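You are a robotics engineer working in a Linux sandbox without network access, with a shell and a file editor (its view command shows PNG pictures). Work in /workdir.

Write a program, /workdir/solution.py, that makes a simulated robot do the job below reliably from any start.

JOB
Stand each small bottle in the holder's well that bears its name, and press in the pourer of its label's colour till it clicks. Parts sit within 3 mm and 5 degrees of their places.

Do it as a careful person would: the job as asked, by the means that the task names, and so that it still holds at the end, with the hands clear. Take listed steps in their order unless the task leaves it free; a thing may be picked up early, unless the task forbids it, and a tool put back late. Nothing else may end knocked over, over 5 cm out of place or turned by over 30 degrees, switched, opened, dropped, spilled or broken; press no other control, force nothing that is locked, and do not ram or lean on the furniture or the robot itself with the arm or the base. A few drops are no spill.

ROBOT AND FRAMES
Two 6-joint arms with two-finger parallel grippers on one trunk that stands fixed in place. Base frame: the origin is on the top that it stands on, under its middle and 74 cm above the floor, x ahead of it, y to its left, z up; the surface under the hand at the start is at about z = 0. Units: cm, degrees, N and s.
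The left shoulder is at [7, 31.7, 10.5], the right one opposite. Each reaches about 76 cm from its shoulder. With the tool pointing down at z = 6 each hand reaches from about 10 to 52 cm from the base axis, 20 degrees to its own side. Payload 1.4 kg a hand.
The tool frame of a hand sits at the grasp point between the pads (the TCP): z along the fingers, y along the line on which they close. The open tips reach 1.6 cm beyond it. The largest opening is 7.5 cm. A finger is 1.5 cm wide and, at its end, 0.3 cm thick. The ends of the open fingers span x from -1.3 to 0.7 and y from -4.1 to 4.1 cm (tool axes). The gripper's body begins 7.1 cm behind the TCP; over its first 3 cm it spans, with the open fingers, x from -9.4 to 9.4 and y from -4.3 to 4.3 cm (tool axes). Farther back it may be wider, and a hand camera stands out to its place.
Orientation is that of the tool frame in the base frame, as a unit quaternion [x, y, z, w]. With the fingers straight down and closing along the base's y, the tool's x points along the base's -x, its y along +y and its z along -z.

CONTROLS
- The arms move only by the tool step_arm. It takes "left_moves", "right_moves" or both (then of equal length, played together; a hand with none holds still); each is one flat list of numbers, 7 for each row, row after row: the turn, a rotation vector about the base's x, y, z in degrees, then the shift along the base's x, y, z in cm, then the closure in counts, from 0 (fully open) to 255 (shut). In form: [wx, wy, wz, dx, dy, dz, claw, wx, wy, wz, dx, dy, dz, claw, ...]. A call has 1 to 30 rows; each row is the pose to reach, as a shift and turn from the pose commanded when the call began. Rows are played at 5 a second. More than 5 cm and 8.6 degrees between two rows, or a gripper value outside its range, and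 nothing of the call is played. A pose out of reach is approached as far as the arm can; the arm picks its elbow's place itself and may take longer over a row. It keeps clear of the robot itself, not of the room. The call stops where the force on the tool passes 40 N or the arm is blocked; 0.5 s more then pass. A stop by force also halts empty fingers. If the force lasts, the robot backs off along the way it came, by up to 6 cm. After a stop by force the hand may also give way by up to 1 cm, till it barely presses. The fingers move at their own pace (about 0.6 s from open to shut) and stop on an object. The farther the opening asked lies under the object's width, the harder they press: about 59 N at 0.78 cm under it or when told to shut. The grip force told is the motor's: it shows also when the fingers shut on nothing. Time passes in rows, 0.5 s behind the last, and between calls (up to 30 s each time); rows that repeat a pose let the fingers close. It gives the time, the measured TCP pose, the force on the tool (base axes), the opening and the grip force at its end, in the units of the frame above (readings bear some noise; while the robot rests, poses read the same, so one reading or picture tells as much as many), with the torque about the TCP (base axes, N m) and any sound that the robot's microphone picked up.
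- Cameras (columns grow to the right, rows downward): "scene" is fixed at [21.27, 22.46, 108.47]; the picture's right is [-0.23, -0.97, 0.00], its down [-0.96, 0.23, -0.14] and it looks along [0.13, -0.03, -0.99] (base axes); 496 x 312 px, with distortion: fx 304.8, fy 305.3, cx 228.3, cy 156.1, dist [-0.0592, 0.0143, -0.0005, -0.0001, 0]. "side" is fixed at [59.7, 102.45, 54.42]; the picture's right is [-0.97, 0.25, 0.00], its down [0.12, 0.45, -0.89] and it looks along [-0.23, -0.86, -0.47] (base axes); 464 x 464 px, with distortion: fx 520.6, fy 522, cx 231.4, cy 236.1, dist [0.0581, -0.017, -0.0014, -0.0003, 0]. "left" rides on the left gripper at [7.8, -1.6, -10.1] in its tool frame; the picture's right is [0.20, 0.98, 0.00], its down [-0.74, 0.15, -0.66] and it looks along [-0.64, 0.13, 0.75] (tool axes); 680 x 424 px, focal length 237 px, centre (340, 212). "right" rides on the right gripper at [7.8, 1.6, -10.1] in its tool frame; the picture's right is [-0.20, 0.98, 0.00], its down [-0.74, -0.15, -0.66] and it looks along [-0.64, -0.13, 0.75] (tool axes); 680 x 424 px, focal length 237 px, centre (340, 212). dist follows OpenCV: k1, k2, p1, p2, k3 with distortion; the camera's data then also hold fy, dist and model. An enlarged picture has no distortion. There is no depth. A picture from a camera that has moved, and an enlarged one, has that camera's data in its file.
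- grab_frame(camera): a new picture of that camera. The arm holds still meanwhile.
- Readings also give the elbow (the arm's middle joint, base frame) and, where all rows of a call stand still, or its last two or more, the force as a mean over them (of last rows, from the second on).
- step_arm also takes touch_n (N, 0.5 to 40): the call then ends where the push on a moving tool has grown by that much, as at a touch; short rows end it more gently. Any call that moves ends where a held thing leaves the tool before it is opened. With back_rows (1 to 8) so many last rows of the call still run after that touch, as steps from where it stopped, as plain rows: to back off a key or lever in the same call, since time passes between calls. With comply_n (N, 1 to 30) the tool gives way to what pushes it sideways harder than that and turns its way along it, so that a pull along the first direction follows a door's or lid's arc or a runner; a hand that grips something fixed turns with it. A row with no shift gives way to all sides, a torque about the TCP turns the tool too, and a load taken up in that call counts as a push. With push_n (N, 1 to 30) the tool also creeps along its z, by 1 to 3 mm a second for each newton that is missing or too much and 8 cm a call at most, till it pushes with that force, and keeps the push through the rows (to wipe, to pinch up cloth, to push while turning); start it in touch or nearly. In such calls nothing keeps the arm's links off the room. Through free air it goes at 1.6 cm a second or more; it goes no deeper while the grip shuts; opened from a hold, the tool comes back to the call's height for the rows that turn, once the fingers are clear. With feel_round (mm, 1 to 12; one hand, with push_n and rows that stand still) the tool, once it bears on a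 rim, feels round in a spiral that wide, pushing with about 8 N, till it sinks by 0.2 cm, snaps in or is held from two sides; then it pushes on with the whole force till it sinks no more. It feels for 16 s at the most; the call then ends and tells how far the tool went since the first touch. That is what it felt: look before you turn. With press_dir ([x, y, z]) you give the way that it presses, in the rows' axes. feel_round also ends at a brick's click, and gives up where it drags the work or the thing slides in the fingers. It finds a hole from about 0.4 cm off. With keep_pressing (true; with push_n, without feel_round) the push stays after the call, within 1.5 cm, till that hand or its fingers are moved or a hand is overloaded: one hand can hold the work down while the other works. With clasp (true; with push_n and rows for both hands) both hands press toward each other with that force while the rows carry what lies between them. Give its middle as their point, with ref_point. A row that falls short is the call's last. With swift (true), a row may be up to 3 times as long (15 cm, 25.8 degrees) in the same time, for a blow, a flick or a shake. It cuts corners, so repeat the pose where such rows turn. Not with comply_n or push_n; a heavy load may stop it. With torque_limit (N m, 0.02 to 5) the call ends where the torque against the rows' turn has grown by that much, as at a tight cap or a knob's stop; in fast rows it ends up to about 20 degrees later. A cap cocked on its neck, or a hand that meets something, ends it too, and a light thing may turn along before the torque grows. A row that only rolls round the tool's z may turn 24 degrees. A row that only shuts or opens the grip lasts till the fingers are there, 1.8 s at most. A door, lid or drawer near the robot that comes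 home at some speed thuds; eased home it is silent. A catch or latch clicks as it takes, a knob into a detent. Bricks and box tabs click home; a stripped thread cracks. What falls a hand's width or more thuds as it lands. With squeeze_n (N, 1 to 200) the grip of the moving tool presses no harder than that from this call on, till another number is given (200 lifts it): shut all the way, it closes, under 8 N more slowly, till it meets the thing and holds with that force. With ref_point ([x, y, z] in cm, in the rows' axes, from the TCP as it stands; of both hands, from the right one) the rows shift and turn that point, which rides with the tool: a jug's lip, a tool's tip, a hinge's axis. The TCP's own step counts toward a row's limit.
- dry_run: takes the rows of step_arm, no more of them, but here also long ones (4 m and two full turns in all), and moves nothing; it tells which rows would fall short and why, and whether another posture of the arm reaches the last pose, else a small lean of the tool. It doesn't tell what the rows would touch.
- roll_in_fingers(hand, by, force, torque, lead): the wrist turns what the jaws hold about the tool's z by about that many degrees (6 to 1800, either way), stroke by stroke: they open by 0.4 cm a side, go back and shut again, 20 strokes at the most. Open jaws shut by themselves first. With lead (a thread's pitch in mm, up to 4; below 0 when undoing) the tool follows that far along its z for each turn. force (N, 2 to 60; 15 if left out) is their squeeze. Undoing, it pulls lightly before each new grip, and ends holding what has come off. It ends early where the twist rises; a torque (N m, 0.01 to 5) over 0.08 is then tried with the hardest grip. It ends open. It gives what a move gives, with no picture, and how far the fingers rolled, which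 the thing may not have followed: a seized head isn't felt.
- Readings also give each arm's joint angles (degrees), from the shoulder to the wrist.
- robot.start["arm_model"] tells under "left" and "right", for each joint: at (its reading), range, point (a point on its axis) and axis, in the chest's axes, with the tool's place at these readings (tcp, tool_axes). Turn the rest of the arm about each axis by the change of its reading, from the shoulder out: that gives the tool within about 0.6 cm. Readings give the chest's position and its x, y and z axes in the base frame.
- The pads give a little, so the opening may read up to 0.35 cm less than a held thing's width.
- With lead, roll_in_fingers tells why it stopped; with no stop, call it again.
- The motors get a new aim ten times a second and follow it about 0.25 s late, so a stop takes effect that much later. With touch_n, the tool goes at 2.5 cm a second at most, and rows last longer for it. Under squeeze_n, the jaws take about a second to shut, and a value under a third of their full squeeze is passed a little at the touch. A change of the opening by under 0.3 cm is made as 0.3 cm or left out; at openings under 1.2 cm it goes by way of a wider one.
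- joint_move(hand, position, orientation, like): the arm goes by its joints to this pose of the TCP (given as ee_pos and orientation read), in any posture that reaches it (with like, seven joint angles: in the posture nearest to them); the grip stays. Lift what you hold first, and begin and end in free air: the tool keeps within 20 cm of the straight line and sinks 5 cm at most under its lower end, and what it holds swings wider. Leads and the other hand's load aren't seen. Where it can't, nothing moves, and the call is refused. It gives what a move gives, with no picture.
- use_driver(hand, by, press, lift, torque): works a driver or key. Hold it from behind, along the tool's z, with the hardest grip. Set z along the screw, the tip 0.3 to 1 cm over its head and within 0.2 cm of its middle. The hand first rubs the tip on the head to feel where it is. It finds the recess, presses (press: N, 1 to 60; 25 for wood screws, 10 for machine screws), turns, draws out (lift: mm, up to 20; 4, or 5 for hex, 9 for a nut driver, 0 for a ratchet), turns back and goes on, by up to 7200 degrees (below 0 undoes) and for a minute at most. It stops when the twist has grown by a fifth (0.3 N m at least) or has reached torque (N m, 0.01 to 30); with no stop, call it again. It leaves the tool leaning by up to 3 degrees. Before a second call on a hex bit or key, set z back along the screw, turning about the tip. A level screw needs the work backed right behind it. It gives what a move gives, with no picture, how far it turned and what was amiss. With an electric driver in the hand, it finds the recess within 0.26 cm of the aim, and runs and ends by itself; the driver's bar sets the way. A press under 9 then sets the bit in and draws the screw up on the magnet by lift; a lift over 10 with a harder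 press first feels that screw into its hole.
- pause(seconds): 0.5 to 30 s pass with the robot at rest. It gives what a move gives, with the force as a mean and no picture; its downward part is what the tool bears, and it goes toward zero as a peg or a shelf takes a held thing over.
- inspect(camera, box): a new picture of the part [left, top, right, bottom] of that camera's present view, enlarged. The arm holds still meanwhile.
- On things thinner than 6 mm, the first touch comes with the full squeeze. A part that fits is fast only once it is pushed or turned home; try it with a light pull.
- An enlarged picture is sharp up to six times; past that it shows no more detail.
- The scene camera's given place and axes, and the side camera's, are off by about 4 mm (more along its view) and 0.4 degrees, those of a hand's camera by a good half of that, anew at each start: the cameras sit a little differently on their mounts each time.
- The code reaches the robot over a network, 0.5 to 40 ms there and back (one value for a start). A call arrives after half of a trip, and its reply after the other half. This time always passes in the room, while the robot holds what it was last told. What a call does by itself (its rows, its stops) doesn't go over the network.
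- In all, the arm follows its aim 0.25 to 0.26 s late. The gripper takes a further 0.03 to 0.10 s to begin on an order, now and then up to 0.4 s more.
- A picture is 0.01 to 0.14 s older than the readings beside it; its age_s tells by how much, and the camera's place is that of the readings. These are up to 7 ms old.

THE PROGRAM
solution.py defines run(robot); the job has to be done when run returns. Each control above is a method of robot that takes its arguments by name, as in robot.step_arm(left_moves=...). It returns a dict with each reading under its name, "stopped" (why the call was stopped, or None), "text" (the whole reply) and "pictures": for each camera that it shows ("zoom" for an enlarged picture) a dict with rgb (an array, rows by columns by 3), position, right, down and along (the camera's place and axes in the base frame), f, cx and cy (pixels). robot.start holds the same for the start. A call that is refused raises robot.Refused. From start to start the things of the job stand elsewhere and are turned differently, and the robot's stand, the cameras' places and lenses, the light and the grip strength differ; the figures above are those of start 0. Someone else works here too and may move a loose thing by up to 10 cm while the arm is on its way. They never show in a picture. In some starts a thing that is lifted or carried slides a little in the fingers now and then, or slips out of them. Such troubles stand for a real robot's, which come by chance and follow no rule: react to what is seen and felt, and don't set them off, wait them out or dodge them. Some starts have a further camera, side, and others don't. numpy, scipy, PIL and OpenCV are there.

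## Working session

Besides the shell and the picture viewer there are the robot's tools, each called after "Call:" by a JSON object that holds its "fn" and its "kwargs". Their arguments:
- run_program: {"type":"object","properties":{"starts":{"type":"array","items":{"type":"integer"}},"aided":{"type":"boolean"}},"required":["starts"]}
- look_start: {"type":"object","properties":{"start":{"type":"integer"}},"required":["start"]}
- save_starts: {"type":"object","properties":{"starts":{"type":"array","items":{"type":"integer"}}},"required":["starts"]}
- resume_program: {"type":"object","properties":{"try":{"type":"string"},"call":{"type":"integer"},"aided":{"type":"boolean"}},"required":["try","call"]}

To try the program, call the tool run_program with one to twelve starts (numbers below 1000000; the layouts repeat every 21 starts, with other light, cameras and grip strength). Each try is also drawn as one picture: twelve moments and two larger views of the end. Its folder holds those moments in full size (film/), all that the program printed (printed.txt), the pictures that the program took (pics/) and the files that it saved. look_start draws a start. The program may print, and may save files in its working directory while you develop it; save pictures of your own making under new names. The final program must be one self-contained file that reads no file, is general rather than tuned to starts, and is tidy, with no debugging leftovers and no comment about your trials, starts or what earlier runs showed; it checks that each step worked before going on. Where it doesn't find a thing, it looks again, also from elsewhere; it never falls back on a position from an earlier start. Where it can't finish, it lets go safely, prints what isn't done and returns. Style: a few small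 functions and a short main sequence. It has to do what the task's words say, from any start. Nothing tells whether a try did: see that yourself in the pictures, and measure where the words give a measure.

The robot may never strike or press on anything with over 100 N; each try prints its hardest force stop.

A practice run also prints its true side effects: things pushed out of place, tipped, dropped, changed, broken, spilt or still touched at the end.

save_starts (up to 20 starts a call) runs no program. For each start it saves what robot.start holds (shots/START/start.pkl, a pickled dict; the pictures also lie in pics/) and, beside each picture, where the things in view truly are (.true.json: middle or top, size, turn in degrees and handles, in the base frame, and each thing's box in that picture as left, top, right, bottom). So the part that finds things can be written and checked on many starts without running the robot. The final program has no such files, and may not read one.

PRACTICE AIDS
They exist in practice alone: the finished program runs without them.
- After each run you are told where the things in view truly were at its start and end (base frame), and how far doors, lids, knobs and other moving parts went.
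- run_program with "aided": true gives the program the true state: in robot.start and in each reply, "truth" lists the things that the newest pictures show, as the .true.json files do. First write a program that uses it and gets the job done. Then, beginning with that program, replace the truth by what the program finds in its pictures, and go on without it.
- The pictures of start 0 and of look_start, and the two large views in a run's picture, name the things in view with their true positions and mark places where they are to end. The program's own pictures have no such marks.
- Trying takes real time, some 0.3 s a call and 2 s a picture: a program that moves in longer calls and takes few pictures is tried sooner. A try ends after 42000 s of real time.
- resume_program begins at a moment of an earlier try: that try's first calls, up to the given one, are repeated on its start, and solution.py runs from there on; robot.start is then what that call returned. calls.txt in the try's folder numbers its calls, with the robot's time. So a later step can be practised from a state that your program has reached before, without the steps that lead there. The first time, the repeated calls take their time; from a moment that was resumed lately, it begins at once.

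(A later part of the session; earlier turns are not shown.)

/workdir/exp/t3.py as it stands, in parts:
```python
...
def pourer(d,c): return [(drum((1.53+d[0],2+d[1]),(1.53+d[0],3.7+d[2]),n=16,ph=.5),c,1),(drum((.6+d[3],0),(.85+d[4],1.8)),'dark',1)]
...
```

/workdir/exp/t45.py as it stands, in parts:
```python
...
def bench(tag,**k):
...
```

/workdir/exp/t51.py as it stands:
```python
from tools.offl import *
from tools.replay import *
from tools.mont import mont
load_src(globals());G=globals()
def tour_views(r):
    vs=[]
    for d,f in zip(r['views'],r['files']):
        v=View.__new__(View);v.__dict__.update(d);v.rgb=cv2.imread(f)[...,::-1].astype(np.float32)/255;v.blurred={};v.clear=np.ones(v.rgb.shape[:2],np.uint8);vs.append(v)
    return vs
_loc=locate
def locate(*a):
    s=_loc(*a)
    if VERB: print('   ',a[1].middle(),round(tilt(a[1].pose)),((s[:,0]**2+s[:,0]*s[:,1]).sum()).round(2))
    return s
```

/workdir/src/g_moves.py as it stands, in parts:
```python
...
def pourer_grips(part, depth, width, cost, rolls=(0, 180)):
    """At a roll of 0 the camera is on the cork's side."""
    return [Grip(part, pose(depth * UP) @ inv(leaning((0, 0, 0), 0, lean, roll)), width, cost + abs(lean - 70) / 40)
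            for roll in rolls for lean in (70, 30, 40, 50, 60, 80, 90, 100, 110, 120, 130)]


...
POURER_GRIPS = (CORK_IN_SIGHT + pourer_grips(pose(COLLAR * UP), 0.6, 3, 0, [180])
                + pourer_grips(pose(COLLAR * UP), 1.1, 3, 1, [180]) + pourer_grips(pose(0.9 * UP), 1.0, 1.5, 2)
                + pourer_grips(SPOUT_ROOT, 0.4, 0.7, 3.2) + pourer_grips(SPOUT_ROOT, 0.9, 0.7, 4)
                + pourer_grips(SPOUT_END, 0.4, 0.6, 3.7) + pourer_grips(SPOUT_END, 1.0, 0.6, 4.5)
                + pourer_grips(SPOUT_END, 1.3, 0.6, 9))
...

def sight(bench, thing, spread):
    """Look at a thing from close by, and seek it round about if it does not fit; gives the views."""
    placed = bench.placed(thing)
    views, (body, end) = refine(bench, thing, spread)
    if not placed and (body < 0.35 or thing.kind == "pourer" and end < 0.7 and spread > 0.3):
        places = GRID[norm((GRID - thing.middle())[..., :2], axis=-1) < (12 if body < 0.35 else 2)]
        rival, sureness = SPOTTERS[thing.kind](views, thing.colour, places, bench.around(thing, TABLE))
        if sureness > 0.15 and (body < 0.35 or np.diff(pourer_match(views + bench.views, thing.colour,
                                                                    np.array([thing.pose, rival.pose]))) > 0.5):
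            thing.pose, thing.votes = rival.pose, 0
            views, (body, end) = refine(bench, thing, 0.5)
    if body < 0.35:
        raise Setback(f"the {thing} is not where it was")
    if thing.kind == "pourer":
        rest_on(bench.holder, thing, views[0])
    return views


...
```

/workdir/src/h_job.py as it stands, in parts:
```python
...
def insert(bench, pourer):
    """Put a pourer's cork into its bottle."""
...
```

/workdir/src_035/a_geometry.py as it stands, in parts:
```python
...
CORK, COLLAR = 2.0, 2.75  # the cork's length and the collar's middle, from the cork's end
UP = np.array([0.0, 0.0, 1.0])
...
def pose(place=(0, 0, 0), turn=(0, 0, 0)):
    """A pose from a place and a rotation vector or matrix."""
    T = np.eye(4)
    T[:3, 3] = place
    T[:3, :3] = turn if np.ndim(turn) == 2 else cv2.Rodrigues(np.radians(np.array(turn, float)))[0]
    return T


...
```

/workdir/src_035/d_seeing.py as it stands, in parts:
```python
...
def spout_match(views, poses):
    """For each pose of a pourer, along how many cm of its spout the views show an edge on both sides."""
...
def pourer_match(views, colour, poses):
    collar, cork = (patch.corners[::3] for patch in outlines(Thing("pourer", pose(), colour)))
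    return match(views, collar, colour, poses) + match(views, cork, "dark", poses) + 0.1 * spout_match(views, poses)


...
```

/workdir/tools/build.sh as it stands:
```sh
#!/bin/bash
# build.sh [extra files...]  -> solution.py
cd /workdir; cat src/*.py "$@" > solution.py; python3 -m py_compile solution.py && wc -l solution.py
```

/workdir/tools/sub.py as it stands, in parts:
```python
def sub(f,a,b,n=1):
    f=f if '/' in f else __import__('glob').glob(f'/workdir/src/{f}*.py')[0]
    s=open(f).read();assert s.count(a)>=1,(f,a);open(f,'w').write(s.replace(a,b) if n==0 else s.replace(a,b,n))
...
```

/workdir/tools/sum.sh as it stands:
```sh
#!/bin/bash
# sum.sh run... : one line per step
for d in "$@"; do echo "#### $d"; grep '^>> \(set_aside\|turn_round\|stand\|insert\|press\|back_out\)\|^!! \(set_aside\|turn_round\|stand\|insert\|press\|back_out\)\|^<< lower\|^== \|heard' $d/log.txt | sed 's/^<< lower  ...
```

```bash
cd /workdir; cat exp/t71.py; cat exp/dev.py; cat exp/trace.py; cat tools/sub.py
```

```text
exec(open('exp/t51.py').read().split('_loc=locate')[0])
import glob
out=[]
for run in sorted(glob.glob('runs/04*')+glob.glob('runs/036_*')):
    if not os.path.exists(run+'/looks.pkl'): continue
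    for r in records(run):
        if r['by']!='refine' or r['args'][1]<.7: continue
        a,vs,sp=None,None,None
        k=[(k,p,c,s) for k,p,c,s,l in r['things'] if k=='pourer' and s[0]>=.5 and apply(p,COLLAR*UP)[2]<2]
        if not k: continue
        T=[t for t in r['truth'] or [] if t['name']==k[0][2]+' pourer']
        if not T or abs(T[0]['tilt']-90)>30: continue
        a,vs,sp=build(G,r)
        for view, corners, side in itertools.product(vs, FINGER_SHADOWS, (-1, 1)):
            view.cover(apply(a.tool(), (corners + [0, a.opening / 2, 0]) * [1, side, 1]))
        sh=look(a,vs,sp,*r['args'])[0];p=[t for t in sp if t.kind=='pourer' and t.colour==k[0][2]][0]
        if sh[p].max(0)[0]<.35: continue
        q=Thing('pourer',p.pose@pose(2*COLLAR*UP,(180,0,0)),p.colour)
        for x in(p,q): turn_spout(vs,x)
        y=np.radians(T[0]['yaw']);ax=np.array([np.sin(y),-np.cos(y),0])
        d=np.array(T[0]['centre'])-p.middle()
        good=d@p.pose[:3,2]>0
        P=np.array([p.pose,q.pose] if good else [q.pose,p.pose]);cork=outlines(p)[1].corners[::3]
        ins=sum((likeness(v.sample(v.project(apply(P,np.r_[ring(.35,.4,corners=6),ring(.35,1,corners=6),ring(.35,1.5,corners=6)])),.7),'dark')*v.holds(v.project(apply(P,np.r_[ring(.35,.4,corners=6),ring(.35,1,corners=6),ring(.35,1.5,corners=6)])))).mean(1) for v in vs)
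        end=abs(unit(p.middle()-vs[0].pose[:3,3])@p.pose[:3,2])
        out.append((run[5:],r['id'],good,d@p.pose[:3,2],end,match(vs,cork,'dark',P),spout_match(vs,P),ins,sh[p].max(0)))
pickle.dump(out,open('exp/flip.pkl','wb'))
print(len(out))
for o in out:
    if not o[2] or o[5][0]-o[5][1]<.1 or o[7][0]-o[7][1]<.3: print(o[0],o[1],o[2],round(o[3],1),round(o[4],2),*o[5:])
# ---- dev helpers
import time, pickle, os
np.set_printoptions(precision=2,suppress=True,linewidth=170)
NAMES=dict(zip(('spiced','peach','basil','cacao'),COLOURS))
COUNT=[0]
def overlay(view,things,arm=None,k=1):
    im=cv2.resize((view.rgb[...,::-1]**.75*255).astype(np.uint8),None,fx=k,fy=k)
    for t in things:
        T=arm.tool()@t.pose if arm is not None and t is arm.load else t.pose
        for X,_,form,_ in outlines(t):
            L=apply(inv(view.pose)@T,X)
            if L[:,2].min()<1: continue
            h=view.pixels(L);A,B,_=borders(L,h,form);h=(h+.5)*k-.5
            for a,b in zip(h[A],h[B]):
                if np.abs(a).max()<5000 and np.abs(b).max()<5000:
                    for u in np.arange(0,1,6/max(norm(b-a),6)): cv2.circle(im,tuple(np.rint(a+u*(b-a)).astype(int)),0,(0,255,255),-1)
    return im
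def dump(tag,views,things,arm=None):
    for i,v in enumerate(views):
        cv2.imwrite(f'd{COUNT[0]:03d}_{tag}_{i}.jpg',overlay(v,things,arm))
    COUNT[0]+=1
def true_things(reply):
    out={}
    for t in reply['truth']:
        n=t['name'].split()
        if n[-1]=='bottle': out['bottle',NAMES[n[0]]]=t
        elif n[-1]=='pourer': out['pourer',n[0]]=t
        else: out[n[-1],None]=t
    return out
def tell(arm,tag):
    r=arm.reply
    extra={k:v for k,v in r.items() if not k.startswith(('left_','right_','chest')) and k not in('text','pictures','truth','t','stopped') and 'allow' not in k}
    print(f'{tag:14s} t={r["t"]} tool',arm.tool()[:3,3],'aim-q',arm.aim-arm.q,'F',arm.force,'open',arm.opening,extra or '')
class Counting:
    def __init__(s,r): s.r=r;s.n=0;s.pics=0;s.truth=None;s.seen=[];s.start=r.start;s.Refused=r.Refused;s.log=[]
    def __getattr__(s,k):
        f=getattr(s.r,k)
        def g(**kw):
            s.n+=1;s.pics+=k in('grab_frame','inspect');rep=f(**kw)
            if 'truth' in rep: s.truth=rep['truth'];s.seen=list({t['name']:t for t in s.seen+rep['truth']}.values())
            return rep
        return g
def save(bench,tag):
    r=bench.robot;bench.robot=bench.arm.robot=None;o=bench.overview;bench.overview=freeze([o])[0];rep=bench.arm.reply;bench.arm.reply={k:v for k,v in rep.items() if k!='pictures'}
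    plain=lambda t:(t.kind,t.pose,t.colour)
    d=dict(arm={k:v for k,v in bench.arm.__dict__.items() if k!='load'},load=bench.arm.load and (bench.arm.load.kind,bench.arm.load.colour),fixed=[plain(t) for t in bench.fixed],loose={k:plain(t) for k,t in bench.loose.items()},
       rest={k:v for k,v in bench.__dict__.items() if k not in('arm','fixed','loose','holder','top','views')})
    pickle.dump(d,open(f'state{r.n}.pkl','wb'));bench.robot=bench.arm.robot=r;bench.overview=o
    globals().get('log',print)('saved',r.n,tag)
def restore(robot,f):
    d=pickle.load(open(f,'rb')) if isinstance(f,str) else pickle.loads(f);b=Bench.__new__(Bench);b.__dict__.update(d['rest']);b.robot=robot;b.views=[];b.__dict__.setdefault('misses',Counter());b.__dict__.setdefault('patience',20)
    v=View.__new__(View);v.__dict__.update(b.overview);v.rgb=v.rgb.astype(np.float32)/255;v.clear=np.ones(v.rgb.shape[:2],np.uint8);b.overview=v
    b.arm=Arm.__new__(Arm);b.arm.__dict__.update(d['arm']);b.arm.robot=robot
    if robot is None: b.arm.admits=lambda tool:True
    b.fixed=[Thing(*t) for t in d['fixed']];b.holder=[t for t in b.fixed if t.kind=='holder'][0];b.loose={k:Thing(*t) for k,t in d['loose'].items()};b.arm.load=d['load'] and b.loose[d['load']]
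    return b
def freeze(views):
    return [dict(v.__dict__,rgb=(v.rgb*255+.5).astype(np.uint8),blurred={},clear=None) for v in views]
LOG=open('log.txt','w');LOOKS=open('looks.pkl','wb')
def log(*a): print(*a,file=LOG,flush=True)
_look=look
def look(arm,views,spreads,*a,**k):
    import sys;fr=sys._getframe(1);bench=fr.f_locals.get('bench')
    if len(views)>1:
        pickle.dump(dict(id=COUNT[0],by=fr.f_code.co_name,pics=arm.robot.pics,tool=arm.tool(),lens=arm.lens,q=arm.q,opening=arm.opening,views=[{k:v for k,v in w.__dict__.items() if k not in('rgb','blurred','clear')} for w in views],
           things=[(t.kind,t.pose,t.colour,spreads[t],t is arm.load) for t in spreads],args=a,truth=arm.robot.truth),LOOKS);LOOKS.flush()
    d0=arm.tool();p0={t:t.pose for t in spreads};sh,cov=_look(arm,views,spreads,*a,**k)
    log(f' look d{COUNT[0]:03d} hand',gap(d0,arm.tool()),*[f'| {t.kind[0]}{t.colour[0] if t.kind in("bottle","pourer") else ""} {sh[t].max(0)[:3] if t.kind!="holder" else sh[t].sum().round(1)} {gap(p0[t],t.pose) if spreads[t] is not None and spreads[t][3]>.15 else ""}' for t in spreads])
    if len(views)>1: dump('look',views[-1:],list(spreads),arm)
    else: COUNT[0]+=1
    return sh,cov
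_play=Arm.play
def play(arm,aims,**k):
    try: _play(arm,aims,**k)
    finally:
        r=arm.reply;extra={k:v for k,v in r.items() if not k.startswith(('left_','right_','chest')) and k not in('text','pictures','truth','t') and v and 'allow' not in k}
        log(f'{arm.robot.n} t={r["t"]} n{len(aims)} held',arm.held()[:3,3],'aim-q',arm.aim-arm.q,'F',arm.force,'op',arm.opening,extra or '')
Arm.play=play
def traced(f,keep=False):
    def g(*a,**k):
        t=time.time();log('>>',f.__name__,*[x for x in a if isinstance(x,Thing)])
        if keep: save(a[0],f.__name__)
        try: r=f(*a,**k)
        except Setback as e: log('!!',f.__name__,e);raise
        log('<<',f.__name__,f'{time.time()-t:.1f}s',r if np.isscalar(r) else (r.width,r.cost) if isinstance(r,Grip) else '');return r
    g.__name__=f.__name__
    return g
for n_ in ('reach_for','take','bring','line_up','lower','feed','let_go','calibrate'): globals()[n_]=traced(globals()[n_])
for n_ in ('set_aside','turn_round','stand','insert','press','back_out'): globals()[n_]=traced(globals()[n_],True)
_tour=Bench.tour
def tour(b,*a):
    vs=_tour(b,*a)
    pickle.dump(dict(id=COUNT[0],by='tour',pics=b.robot.pics,views=[{k:v for k,v in w.__dict__.items() if k not in('rgb','blurred','clear')} for w in vs],fixed=[(t.kind,t.pose,t.colour) for t in b.fixed],base=b.arm.base,truth=b.robot.seen),LOOKS);LOOKS.flush();b.robot.seen=[]
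    return vs
Bench.tour=tour
_survey=Bench.survey
def survey(b,*a):
    t=time.time();_survey(b,*a);log(f'== survey {time.time()-t:.0f}s',*[f'| {x} {x.middle().round(1)} {tilt(x.pose):.0f}' for x in b.loose.values()])
Bench.survey=survey
_run=run
def run(robot):
    t=time.time();robot=Counting(robot)
    try:
        if 'STATE' in globals():
            b=restore(robot,STATE);robot.n=RESUME;globals().get('resumed',work)(b)
        else: _run(robot)
    except Exception as e:
        import traceback;log(traceback.format_exc());print('CRASH',repr(e))
    finally: log(f'== end {time.time()-t:.0f}s {robot.n} calls')
def sub(f,a,b,n=1):
    f=f if '/' in f else __import__('glob').glob(f'/workdir/src/{f}*.py')[0]
    s=open(f).read();assert s.count(a)>=1,(f,a);open(f,'w').write(s.replace(a,b) if n==0 else s.replace(a,b,n))
def between(f,a,b,new):
    f=f if '/' in f else __import__('glob').glob(f'/workdir/src/{f}*.py')[0]
    s=open(f).read();i=s.index(a);j=s.index(b,i) if b else len(s);open(f,'w').write(s[:i]+new+s[j:])
```

```bash
cd /workdir; python3 - <<'E'
import pickle,numpy as np
o=pickle.load(open('exp/flip.pkl','rb'))
print(len(o))
r=[x for x in o if abs(x[3])>=.8]
print(len(r),sum(not x[2] for x in r))
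for w in (0.1,0.2,0.3,0.4):
    m=np.array([x[5][0]-x[5][1]+w*(x[6][0]-x[6][1]) for x in r]);g=np.array([x[2] for x in r])
    print(w,'wrong ones',np.sort(m[~g]).round(2),'lowest right',np.sort(m[g])[:8].round(2))
for x in r:
    if not x[2]: print(x[0],x[1],x[8].round(2),x[4].round(2))
print(np.sort([x[8][1] for x in r if x[2]]).round(2))
E
```

```text
261
197 7
0.1 wrong ones [0.05 0.27 0.3  0.66 0.92 1.21 1.9 ] lowest right [-0.1   0.08  0.11  0.12  0.16  0.22  0.29  0.31]
0.2 wrong ones [0.1  0.57 0.75 0.89 1.17 1.51 2.12] lowest right [-0.21  0.16  0.24  0.33  0.36  0.56  0.56  0.57]
0.3 wrong ones [0.15 0.87 1.11 1.19 1.43 1.82 2.33] lowest right [-0.31  0.24  0.37  0.49  0.61  0.65  0.66  0.67]
0.4 wrong ones [0.2  1.18 1.33 1.64 1.68 2.12 2.54] lowest right [-0.41  0.33  0.49  0.65  0.65  0.67  0.7   0.82]
036_start98 24 [0.88 0.02] 0.81
036_start98 71 [0.65 0.35] 0.11
040_start105 35 [0.89 0.06] 0.43
040_start105 77 [0.65 0.17] 0.23
040_start105 109 [0.58 0.37] 0.13
040_start113 25 [0.9  0.15] 0.46
040_start113 65 [0.8  0.26] 0.09
[0.01 0.13 0.13 0.14 0.14 0.17 0.17 0.18 0.19 0.2  0.26 0.26 0.28 0.29
 0.29 0.31 0.32 0.32 0.33 0.33 0.33 0.33 0.33 0.35 0.35 0.36 0.37 0.37
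 0.37 0.37 0.38 0.39 0.39 0.39 0.4  0.4  0.4  0.4  0.42 0.42 0.42 0.42
 0.42 0.42 0.42 0.43 0.45 0.45 0.47 0.48 0.48 0.5  0.5  0.5  0.5  0.5
 0.5  0.5  0.5  0.5  0.51 0.52 0.52 0.52 0.52 0.53 0.53 0.55 0.55 0.55
 0.55 0.56 0.57 0.57 0.59 0.6  0.61 0.61 0.61 0.62 0.62 0.63 0.63 0.64
 0.65 0.67 0.67 0.67 0.67 0.67 0.68 0.69 0.69 0.69 0.7  0.7  0.7  0.7
 0.7  0.71 0.71 0.71 0.72 0.72 0.73 0.73 0.73 0.73 0.74 0.74 0.74 0.75
 0.76 0.81 0.81 0.83 0.83 0.83 0.83 0.84 0.84 0.85 0.86 0.87 0.87 0.87
 0.88 0.88 0.88 0.9  0.91 0.91 0.91 0.91 0.91 0.91 0.92 0.92 0.92 0.93
 0.93 0.95 0.96 0.96 0.96 0.96 0.96 0.96 0.96 0.96 0.97 0.97 1.   1.
 1.   1.   1.   1.   1.   1.   1.   1.   1.   1.   1.   1.   1.   1.
 1.   1.   1.   1.   1.   1.   1.   1.   1.   1.   1.   1.   1.   1.
 1.   1.   1.   1.   1.   1.   1.   1.  ]
```

```bash
cd /workdir; cp -r src src_040; python3 - <<'E'
import sys;sys.path.insert(0,'tools')
from sub import *
sub('g','''def sight(bench, thing, spread):''','''def fits_better(bench, views, pourer, rival):
    """Whether a rival fits the survey and these views clearly better; from close by, the spout tells the most."""
    poses = np.array([pourer.pose, rival.pose])
    return np.diff(pourer_match(views + bench.views, pourer.colour, poses) + 0.2 * spout_match(views, poses)) > 0.5


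def sight(bench, thing, spread):''')
sub('g','''(body < 0.35 or np.diff(pourer_match(views + bench.views, thing.colour,
                                                                    np.array([thing.pose, rival.pose]))) > 0.5):''','''(body < 0.35 or fits_better(bench, views, thing, rival)):''')
sub('g','''                + pourer_grips(pose(COLLAR * UP), 1.1, 3, 1, [180]) + pourer_grips(pose(0.9 * UP), 1.0, 1.5, 2)
''','''                + pourer_grips(pose(COLLAR * UP), 1.1, 3, 1, [180])
                + pourer_grips(pose(0.9 * UP), 0.4, 1.5, 1.7) + pourer_grips(pose(0.9 * UP), 1.0, 1.5, 2.5)
''')
E
tools/build.sh exp/dev.py exp/trace.py; df -h /workdir | tail -1; du -sh runs; python3 -c "print([s for s in range(112,170) if s%21 not in (4,20)])"
```

```text
1615 solution.py
/dev/vda        252G  5.7G   76G   7% /
3.9G	runs
[112, 113, 114, 115, 116, 117, 118, 119, 120, 121, 122, 123, 124, 126, 127, 128, 129, 131, 132, 133, 134, 135, 136, 137, 138, 139, 140, 141, 142, 143, 144, 145, 147, 148, 149, 150, 152, 153, 154, 155, 156, 157, 158, 159, 160, 161, 162, 163, 164, 165, 166, 168, 169]
```

Call:
{"fn": "run_program", "kwargs": {"starts": [105,112,114,115,116,117,118,119,120,121,122,123], "aided": true}}

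```text
start 105: the program ran to its end; ended at 1136 s after 691 calls; force stops 0; side effects: none; picture: runs/041_start105/film.png
truly, at the start (base frame, cm): spiced rum bottle middle [64.8, 38.5, 5.9], turned -44.0 degrees; peach syrup bottle middle [23.2, 47.2, 5.9], turned 101.0 degrees; basil syrup bottle middle [15.1, -2.6, 5.9], turned 103.0 degrees; cacao syrup bottle middle [36.1, 12.8, 5.9], turned -69.0 degrees; blue pourer middle [47.0, 20.4, 1.5], turned 143.0 degrees; orange pourer middle [57.6, 44.7, 1.5], turned 96.0 degrees; green pourer middle [53.9, 42.4, 1.4], turned -153.0 degrees; red pourer middle [44.9, 26.0, 1.5], turned -15.0 degrees; pourer block middle [24.0, 32.5, 1.4], turned -135.0 degrees; leaflet middle [56.0, 5.7, 13.3], turned -138.0 degrees
truly, at the end (base frame, cm): spiced rum bottle middle [41.9, 32.8, 6.9], turned -56.0 degrees; peach syrup bottle middle [35.9, 26.7, 6.9], turned 71.0 degrees; basil syrup bottle middle [29.9, 20.7, 6.9], turned -165.0 degrees; cacao syrup bottle middle [23.8, 14.7, 6.9], turned -135.0 degrees; blue pourer middle [42.0, 32.8, 14.8], turned 4.0 degrees; orange pourer middle [35.9, 26.8, 14.8], turned 51.0 degrees; green pourer middle [29.9, 20.7, 14.8], turned 74.0 degrees; red pourer middle [23.8, 14.7, 14.8], turned -11.0 degrees; pourer block middle [24.0, 32.5, 1.4], turned -135.0 degrees; leaflet middle [56.0, 5.7, 13.3], turned -138.0 degrees
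Setback: the fingers missed the blue pourer.

start 112: the simulator could not run this start; take another

start 114: the simulator could not run this start; take another

start 115: the program ran to its end; ended at 1146 s after 686 calls; force stops 0; side effects: none; picture: runs/041_start115/film.png
truly, at the start (base frame, cm): spiced rum bottle middle [20.4, 13.8, 5.9], turned -57.0 degrees; peach syrup bottle middle [15.6, -20.8, 5.9], turned -127.0 degrees; basil syrup bottle middle [63.1, -20.7, 5.9], turned -149.0 degrees; cacao syrup bottle middle [54.0, -17.4, 5.9], turned -35.0 degrees; blue pourer middle [39.2, -16.1, 5.0], turned 89.0 degrees; orange pourer middle [32.7, 0.5, 1.5], turned -163.0 degrees; green pourer middle [25.5, -13.5, 1.5], turned 38.0 degrees; red pourer middle [43.7, -37.9, 1.5], turned 125.0 degrees; pourer block middle [27.6, -21.9, 1.4], turned -45.0 degrees; leaflet middle [58.5, 7.6, 13.3], turned -47.0 degrees
truly, at the end (base frame, cm): spiced rum bottle middle [27.4, -4.0, 6.9], turned -79.0 degrees; peach syrup bottle middle [33.4, -10.1, 6.9], turned -139.0 degrees; basil syrup bottle middle [39.5, -16.1, 6.9], turned -106.0 degrees; cacao syrup bottle middle [45.5, -22.1, 6.9], turned -75.0 degrees; blue pourer middle [27.5, -4.0, 14.8], turned 51.0 degrees; orange pourer middle [33.4, -10.1, 14.8], turned 24.0 degrees; green pourer middle [39.5, -16.0, 14.8], turned 46.0 degrees; red pourer middle [45.4, -22.0, 14.8], turned 122.0 degrees; pourer block middle [27.6, -21.9, 1.4], turned -45.0 degrees
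Setback: the arm was stopped: stopped in row 10 (right hand): the held thing left the tool; the commanded pose is now the measured one.

start 116: the program ran to its end; ended at 1030 s after 726 calls; force stops 0; side effects: none; picture: runs/041_start116/film.png
truly, at the start (base frame, cm): spiced rum bottle middle [18.4, 13.6, 5.9], turned -168.0 degrees; peach syrup bottle middle [35.6, 1.8, 5.9], turned 30.0 degrees; basil syrup bottle middle [57.2, -17.8, 5.9], turned -129.0 degrees; cacao syrup bottle middle [59.5, -48.4, 5.9], turned -54.0 degrees; blue pourer middle [46.5, -8.1, 1.5], turned 92.0 degrees; orange pourer middle [36.5, -41.1, 1.5], turned -155.0 degrees; green pourer middle [25.2, -32.0, 1.5], turned 160.0 degrees; red pourer middle [19.2, -8.6, 1.5], turned 5.0 degrees; pourer block middle [31.1, -25.5, 1.4], turned -45.0 degrees; leaflet middle [63.2, 1.3, 13.3], turned -39.0 degrees
truly, at the end (base frame, cm): spiced rum bottle middle [31.0, -7.6, 6.9], turned 163.0 degrees; peach syrup bottle middle [36.9, -13.6, 6.9], turned -14.0 degrees; basil syrup bottle middle [43.0, -19.6, 6.9], turned -153.0 degrees; cacao syrup bottle middle [49.0, -25.7, 6.9], turned -56.0 degrees; blue pourer middle [31.0, -7.6, 14.8], turned 85.0 degrees; orange pourer middle [37.0, -13.6, 14.8], turned 19.0 degrees; green pourer middle [43.0, -19.6, 14.8], turned 107.0 degrees; red pourer middle [49.0, -25.6, 14.8], turned 59.0 degrees; pourer block middle [31.1, -25.5, 1.4], turned -45.0 degrees
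Setback: the arm was stopped: stopped in row 11 (right hand): the held thing left the tool; the commanded pose is now the measured one.

start 117: the program ran to its end; ended at 1011 s after 625 calls; force stops 0; side effects: none; picture: runs/041_start117/film.png
truly, at the start (base frame, cm): spiced rum bottle middle [11.8, 3.4, 5.9], turned 132.0 degrees; peach syrup bottle middle [27.0, 14.9, 5.9], turned 109.0 degrees; basil syrup bottle middle [33.6, 5.8, 5.9], turned 129.0 degrees; cacao syrup bottle middle [33.0, -31.6, 5.9], turned -174.0 degrees; blue pourer middle [35.6, -12.0, 5.0], turned 163.0 degrees; orange pourer middle [48.2, -16.2, 1.5], turned 31.0 degrees; green pourer middle [49.7, -30.3, 1.5], turned 130.0 degrees; red pourer middle [11.1, -7.5, 1.5], turned 128.0 degrees; pourer block middle [24.0, -18.4, 1.4], turned -45.0 degrees; leaflet middle [57.5, 6.5, 13.3], turned -54.0 degrees
truly, at the end (base frame, cm): spiced rum bottle middle [23.9, -0.6, 6.9], turned 113.0 degrees; peach syrup bottle middle [29.8, -6.6, 6.9], turned 26.0 degrees; basil syrup bottle middle [35.9, -12.5, 6.9], turned 106.0 degrees; cacao syrup bottle middle [41.8, -18.5, 6.9], turned 174.0 degrees; blue pourer middle [23.9, -0.5, 14.8], turned 74.0 degrees; orange pourer middle [29.8, -6.5, 14.8], turned 74.0 degrees; green pourer middle [35.8, -12.5, 14.8], turned 159.0 degrees; red pourer middle [41.9, -18.5, 14.8], turned 29.0 degrees; pourer block middle [24.0, -18.4, 1.4], turned -45.0 degrees

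start 118: the program ran to its end; ended at 988 s after 679 calls; force stops 0; side effects: none; picture: runs/041_start118/film.png
truly, at the start (base frame, cm): spiced rum bottle middle [15.4, 10.7, 5.9], turned -142.0 degrees; peach syrup bottle middle [33.9, -1.6, 5.9], turned -90.0 degrees; basil syrup bottle middle [57.7, -32.3, 5.9], turned 91.0 degrees; cacao syrup bottle middle [16.7, -36.7, 5.9], turned 74.0 degrees; blue pourer middle [42.5, -13.0, 1.5], turned -101.0 degrees; orange pourer middle [14.5, -9.6, 1.5], turned 44.0 degrees; green pourer middle [34.6, -38.8, 1.5], turned -170.0 degrees; red pourer middle [25.0, 8.9, 1.5], turned -47.0 degrees; pourer block middle [20.5, -21.9, 1.4], turned -45.0 degrees; leaflet middle [54.3, 3.9, 13.3], turned -47.0 degrees
truly, at the end (base frame, cm): spiced rum bottle middle [20.4, -4.1, 6.9], turned -151.0 degrees; peach syrup bottle middle [26.3, -10.0, 6.9], turned -141.0 degrees; basil syrup bottle middle [32.3, -16.0, 6.9], turned 83.0 degrees; cacao syrup bottle middle [38.4, -22.1, 6.9], turned 144.0 degrees; blue pourer middle [20.4, -4.0, 14.8], turned 61.0 degrees; orange pourer middle [26.4, -10.0, 14.8], turned 32.0 degrees; green pourer middle [32.3, -16.0, 14.8], turned 104.0 degrees; red pourer middle [38.5, -22.1, 14.8], turned 38.0 degrees; pourer block middle [20.5, -21.9, 1.4], turned -45.0 degrees; leaflet middle [54.3, 3.9, 13.3], turned -47.0 degrees

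start 119: the program ran to its end; ended at 1286 s after 768 calls; force stops 0; side effects: none; picture: runs/041_start119/film.png
truly, at the start (base frame, cm): spiced rum bottle middle [17.6, 4.6, 5.9], turned 28.0 degrees; peach syrup bottle middle [20.6, -8.7, 5.9], turned 40.0 degrees; basil syrup bottle middle [24.4, -38.6, 5.9], turned 151.0 degrees; cacao syrup bottle middle [60.3, -46.9, 5.9], turned -70.0 degrees; blue pourer middle [39.0, -1.7, 1.5], turned 41.0 degrees; orange pourer middle [36.6, -24.9, 1.5], turned -146.0 degrees; green pourer middle [60.7, -30.1, 1.5], turned 141.0 degrees; red pourer middle [48.2, -12.6, 1.5], turned 62.0 degrees; pourer block middle [31.1, -25.5, 1.4], turned -45.0 degrees; leaflet middle [53.4, 6.8, 13.3], turned -51.0 degrees
truly, at the end (base frame, cm): spiced rum bottle middle [31.0, -7.6, 6.9], turned -5.0 degrees; peach syrup bottle middle [36.9, -13.7, 6.9], turned -7.0 degrees; basil syrup bottle middle [42.9, -19.6, 6.9], turned -172.0 degrees; cacao syrup bottle middle [49.0, -25.6, 6.9], turned -7.0 degrees; blue pourer middle [30.9, -7.6, 14.8], turned 125.0 degrees; orange pourer middle [37.0, -13.6, 14.8], turned 42.0 degrees; green pourer middle [43.0, -19.6, 14.8], turned 9.0 degrees; red pourer middle [49.1, -25.6, 14.8], turned 1.0 degrees; pourer block middle [31.1, -25.5, 1.4], turned -45.0 degrees
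Setback: the orange pourer is not where it was.
Setback: the arm was stopped: stopped in row 3 (right hand): the arm was blocked (hand on something outside); the commanded pose is now the measured one.
Setback: the arm was stopped: stopped in row 3 (right hand): the arm was blocked (hand on something outside); the commanded pose is now the measured one.

start 120: the program ran to its end; ended at 886 s after 637 calls; force stops 0; side effects: none; picture: runs/041_start120/film.png
truly, at the start (base frame, cm): spiced rum bottle middle [31.5, 5.8, 5.9], turned 54.0 degrees; peach syrup bottle middle [17.0, -13.3, 5.9], turned 1.0 degrees; basil syrup bottle middle [42.4, -36.7, 5.9], turned 92.0 degrees; cacao syrup bottle middle [52.5, -46.7, 5.9], turned -160.0 degrees; blue pourer middle [51.0, -14.9, 1.5], turned -99.0 degrees; orange pourer middle [14.5, 1.7, 1.5], turned -179.0 degrees; green pourer middle [15.5, -21.9, 1.5], turned 44.0 degrees; red pourer middle [38.1, -1.1, 1.5], turned -162.0 degrees; pourer block middle [31.1, -25.5, 1.4], turned -45.0 degrees; leaflet middle [57.2, 3.2, 13.3], turned -43.0 degrees
truly, at the end (base frame, cm): spiced rum bottle middle [30.9, -7.7, 6.9], turned 48.0 degrees; peach syrup bottle middle [36.9, -13.7, 6.9], turned -43.0 degrees; basil syrup bottle middle [43.0, -19.6, 6.9], turned 91.0 degrees; cacao syrup bottle middle [49.0, -25.6, 6.9], turned -152.0 degrees; blue pourer middle [31.0, -7.7, 14.8], turned 16.0 degrees; orange pourer middle [36.9, -13.7, 14.8], turned 137.0 degrees; green pourer middle [42.9, -19.6, 14.8], turned 118.0 degrees; red pourer middle [49.0, -25.6, 14.8], turned 49.0 degrees; pourer block middle [31.1, -25.5, 1.4], turned -45.0 degrees

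start 121: the program ran to its end; ended at 951 s after 733 calls; force stops 0; side effects: none; picture: runs/041_start121/film.png
truly, at the start (base frame, cm): spiced rum bottle middle [32.5, 4.7, 5.9], turned 33.0 degrees; peach syrup bottle middle [9.7, -10.0, 5.9], turned -39.0 degrees; basil syrup bottle middle [51.6, -12.0, 5.9], turned 25.0 degrees; cacao syrup bottle middle [48.2, -35.7, 5.9], turned -74.0 degrees; blue pourer middle [45.5, -5.6, 1.5], turned -20.0 degrees; orange pourer middle [18.9, 10.0, 1.5], turned 113.0 degrees; green pourer middle [32.4, -27.0, 4.8], turned -147.0 degrees; red pourer middle [38.6, -15.1, 3.0], turned 47.0 degrees; pourer block middle [30.1, -25.8, 1.4], turned -27.0 degrees; leaflet middle [53.7, 11.1, 13.3], turned -42.0 degrees
truly, at the end (base frame, cm): spiced rum bottle middle [27.4, -4.2, 6.9], turned 35.0 degrees; peach syrup bottle middle [33.4, -10.2, 6.9], turned -112.0 degrees; basil syrup bottle middle [39.4, -16.1, 6.9], turned 5.0 degrees; cacao syrup bottle middle [45.4, -22.1, 6.9], turned -75.0 degrees; blue pourer middle [27.4, -4.1, 14.8], turned 88.0 degrees; orange pourer middle [33.4, -10.1, 14.8], turned 98.0 degrees; green pourer middle [39.3, -16.2, 14.8], turned -125.0 degrees; red pourer middle [45.5, -22.1, 14.8], turned 16.0 degrees; pourer block middle [30.1, -25.8, 1.4], turned -27.0 degrees

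start 122: the program ran to its end; ended at 993 s after 657 calls; force stops 0; side effects: none; picture: runs/041_start122/film.png
truly, at the start (base frame, cm): spiced rum bottle middle [20.0, -1.3, 5.9], turned 82.0 degrees; peach syrup bottle middle [18.3, -35.2, 5.9], turned 109.0 degrees; basil syrup bottle middle [49.2, -16.6, 5.9], turned 60.0 degrees; cacao syrup bottle middle [57.2, -40.7, 5.9], turned 60.0 degrees; blue pourer middle [38.6, -47.7, 1.5], turned -151.0 degrees; orange pourer middle [39.6, -22.5, 5.0], turned -79.0 degrees; green pourer middle [34.7, -6.8, 1.5], turned 153.0 degrees; red pourer middle [33.1, -17.2, 5.0], turned 163.0 degrees; leaflet middle [63.2, -2.8, 13.3], turned -49.0 degrees; pourer block middle [27.6, -29.0, 1.4], turned -45.0 degrees
truly, at the end (base frame, cm): spiced rum bottle middle [27.4, -11.1, 6.9], turned 61.0 degrees; peach syrup bottle middle [33.4, -17.1, 6.9], turned 156.0 degrees; basil syrup bottle middle [39.4, -23.1, 6.9], turned 3.0 degrees; cacao syrup bottle middle [45.5, -29.2, 6.9], turned 60.0 degrees; blue pourer middle [27.4, -11.1, 14.8], turned 84.0 degrees; orange pourer middle [33.4, -17.1, 14.8], turned 20.0 degrees; green pourer middle [39.4, -23.1, 14.8], turned 6.0 degrees; red pourer middle [45.5, -29.2, 14.8], turned 23.0 degrees; pourer block middle [27.6, -29.0, 1.4], turned -45.0 degrees
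Setback: the red pourer is not where it was.

start 123: the simulator could not run this start; take another
```

```bash
cd /workdir; tools/sum.sh runs/041_start119 runs/041_start105 runs/041_start122; grep -n 'blocked\|^!!\|^== survey' runs/041_start119/log.txt | cut -c1-500
```

```text
#### runs/041_start119
 [survey 83s] | set_aside orangeP 0.87 !!the orangeP is not where it was | back_out [survey 33s] | set_aside greenP 0.90 | set_aside redP 1.00 | set_aside redP 0.87 | stand blueB 2.91 | stand orangeB 2.96 | stand greenB 2.96 | stand redB 2.95 | insert blueP 2.13 | press blueP 'snap' | insert orangeP 2.36 | press orangeP 'snap' | insert greenP 1.37 1.40 | press greenP !!the arm was stopped: stopped in row 3 (right hand): the arm was blocked (hand on something outside); the co | back_out [survey 29s] | press greenP !!the arm was stopped: stopped in row 3 (right hand): the arm was blocked (hand on something outside); the co | back_out [survey 25s] | press greenP 'snap', 'stops so far': 2 | insert redP 2.38 | press redP 'snap', 'stops so far': 2== end 1921s 768 calls
#### runs/041_start105
 [survey 74s] | set_aside blueP !!the fingers missed the blueP | back_out [survey 37s] | set_aside blueP 0.82 | set_aside orangeP 1.02 | set_aside redP 0.94 | set_aside redP 0.90 | set_aside redP 0.84 | set_aside redP 0.85 | set_aside redP 0.98 | stand blueB 2.95 | stand orangeB 2.93 | stand greenB 2.91 | stand redB 2.97 | insert blueP 2.17 | press blueP 'snap' | insert orangeP 2.18 | press orangeP 'snap' | insert greenP 2.21 | press greenP 'snap' | insert redP 2.42 | press redP 'snap'== end 1821s 691 calls
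#### runs/041_start122
 [survey 79s] | set_aside blueP 0.99 | set_aside orangeP 0.57 | set_aside greenP 1.08 | set_aside redP 0.81 !!the redP is not where it was | back_out [survey 39s] | stand blueB 2.94 | stand orangeB 3.00 | stand greenB 3.03 | stand redB 2.74 | insert blueP 2.23 | press blueP 'snap' | insert orangeP 2.30 | press orangeP 'snap' | insert greenP 2.30 | press greenP 'snap' | insert redP 2.34 | press redP 'snap'== end 1729s 657 calls
41:== survey 83s | None block [ 30.6 -25.4  -0. ] 0 | blue bottle [17.2  4.8  6. ] 0 | orange bottle [20.2 -8.6  6. ] 0 | green bottle [ 23.9 -38.5   6. ] 0 | red bottle [ 59.8 -46.9   6. ] 0 | blue pourer [37.7 -0.8  1.5] 90 | orange pourer [ 36.9 -25.8   1.5] 90 | green pourer [ 59.4 -31.1   1.4] 90 | red pourer [ 46.6 -12.1   1.5] 90
80:!! let_go the orange pourer is not where it was
81:!! set_aside the orange pourer is not where it was
105:== survey 33s | None block [ 30.6 -25.4  -0. ] 0 | blue bottle [17.2  4.7  6. ] 0 | orange bottle [20.1 -8.7  6. ] 0 | green bottle [ 23.9 -38.5   6. ] 0 | red bottle [ 59.8 -46.9   6. ] 0 | blue pourer [37.7 -0.8  1.4] 90 | orange pourer [ 40.5 -43.5   1.5] 90 | green pourer [ 59.4 -31.1   1.4] 90 | red pourer [ 46.6 -12.1   1.5] 90
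678:585 t=971.1 n3 held [ 42.81 -19.47  16.99] aim-q [0. 0. 0. 0. 0. 0.] F [-1.55 -0.05 36.25] op 1.44 {'stopped': 'stopped in row 3 (right hand): the arm was blocked (hand on something outside); the commanded pose is now the measured one', 'stops so far': 1, 'stopped in row 3 (right hand)': 'the arm was blocked (hand on something outside); the commanded pose is now the measured one'}
679:!! press the arm was stopped: stopped in row 3 (right hand): the arm was blocked (hand on something outside); the commanded pose is now the measured one
703:== survey 29s | None block [ 30.6 -25.4  -0. ] 0 | blue bottle [30.5 -7.5  7. ] 0 | orange bottle [ 36.4 -13.6   7. ] 0 | green bottle [ 42.4 -19.6   7. ] 0 | red bottle [ 48.3 -25.6   7. ] 1 | blue pourer [30.5 -7.5 13.5] 0 | orange pourer [ 36.4 -13.6  13.5] 0 | green pourer [ 42.8 -19.3  14.8] 1 | red pourer [29.1  6.8  1.5] 90
733:637 t=1063.3 n3 held [ 42.89 -19.32  16.85] aim-q [0. 0. 0. 0. 0. 0.] F [-1.4  -0.22 37.34] op 1.44 {'stopped': 'stopped in row 3 (right hand): the arm was blocked (hand on something outside); the commanded pose is now the measured one', 'stops so far': 2, 'stopped in row 3 (right hand)': 'the arm was blocked (hand on something outside); the commanded pose is now the measured one'}
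734:!! press the arm was stopped: stopped in row 3 (right hand): the arm was blocked (hand on something outside); the commanded pose is now the measured one
758:== survey 25s | None block [ 30.6 -25.4  -0. ] 0 | blue bottle [30.5 -7.5  7. ] 0 | orange bottle [ 36.4 -13.6   7. ] 0 | green bottle [ 42.3 -19.6   7. ] 0 | red bottle [ 48.3 -25.6   7. ] 1 | blue pourer [30.5 -7.5 13.5] 0 | orange pourer [ 36.4 -13.6  13.5] 0 | green pourer [ 42.4 -19.5  13.7] 1 | red pourer [29.1  6.8  1.5] 90
```

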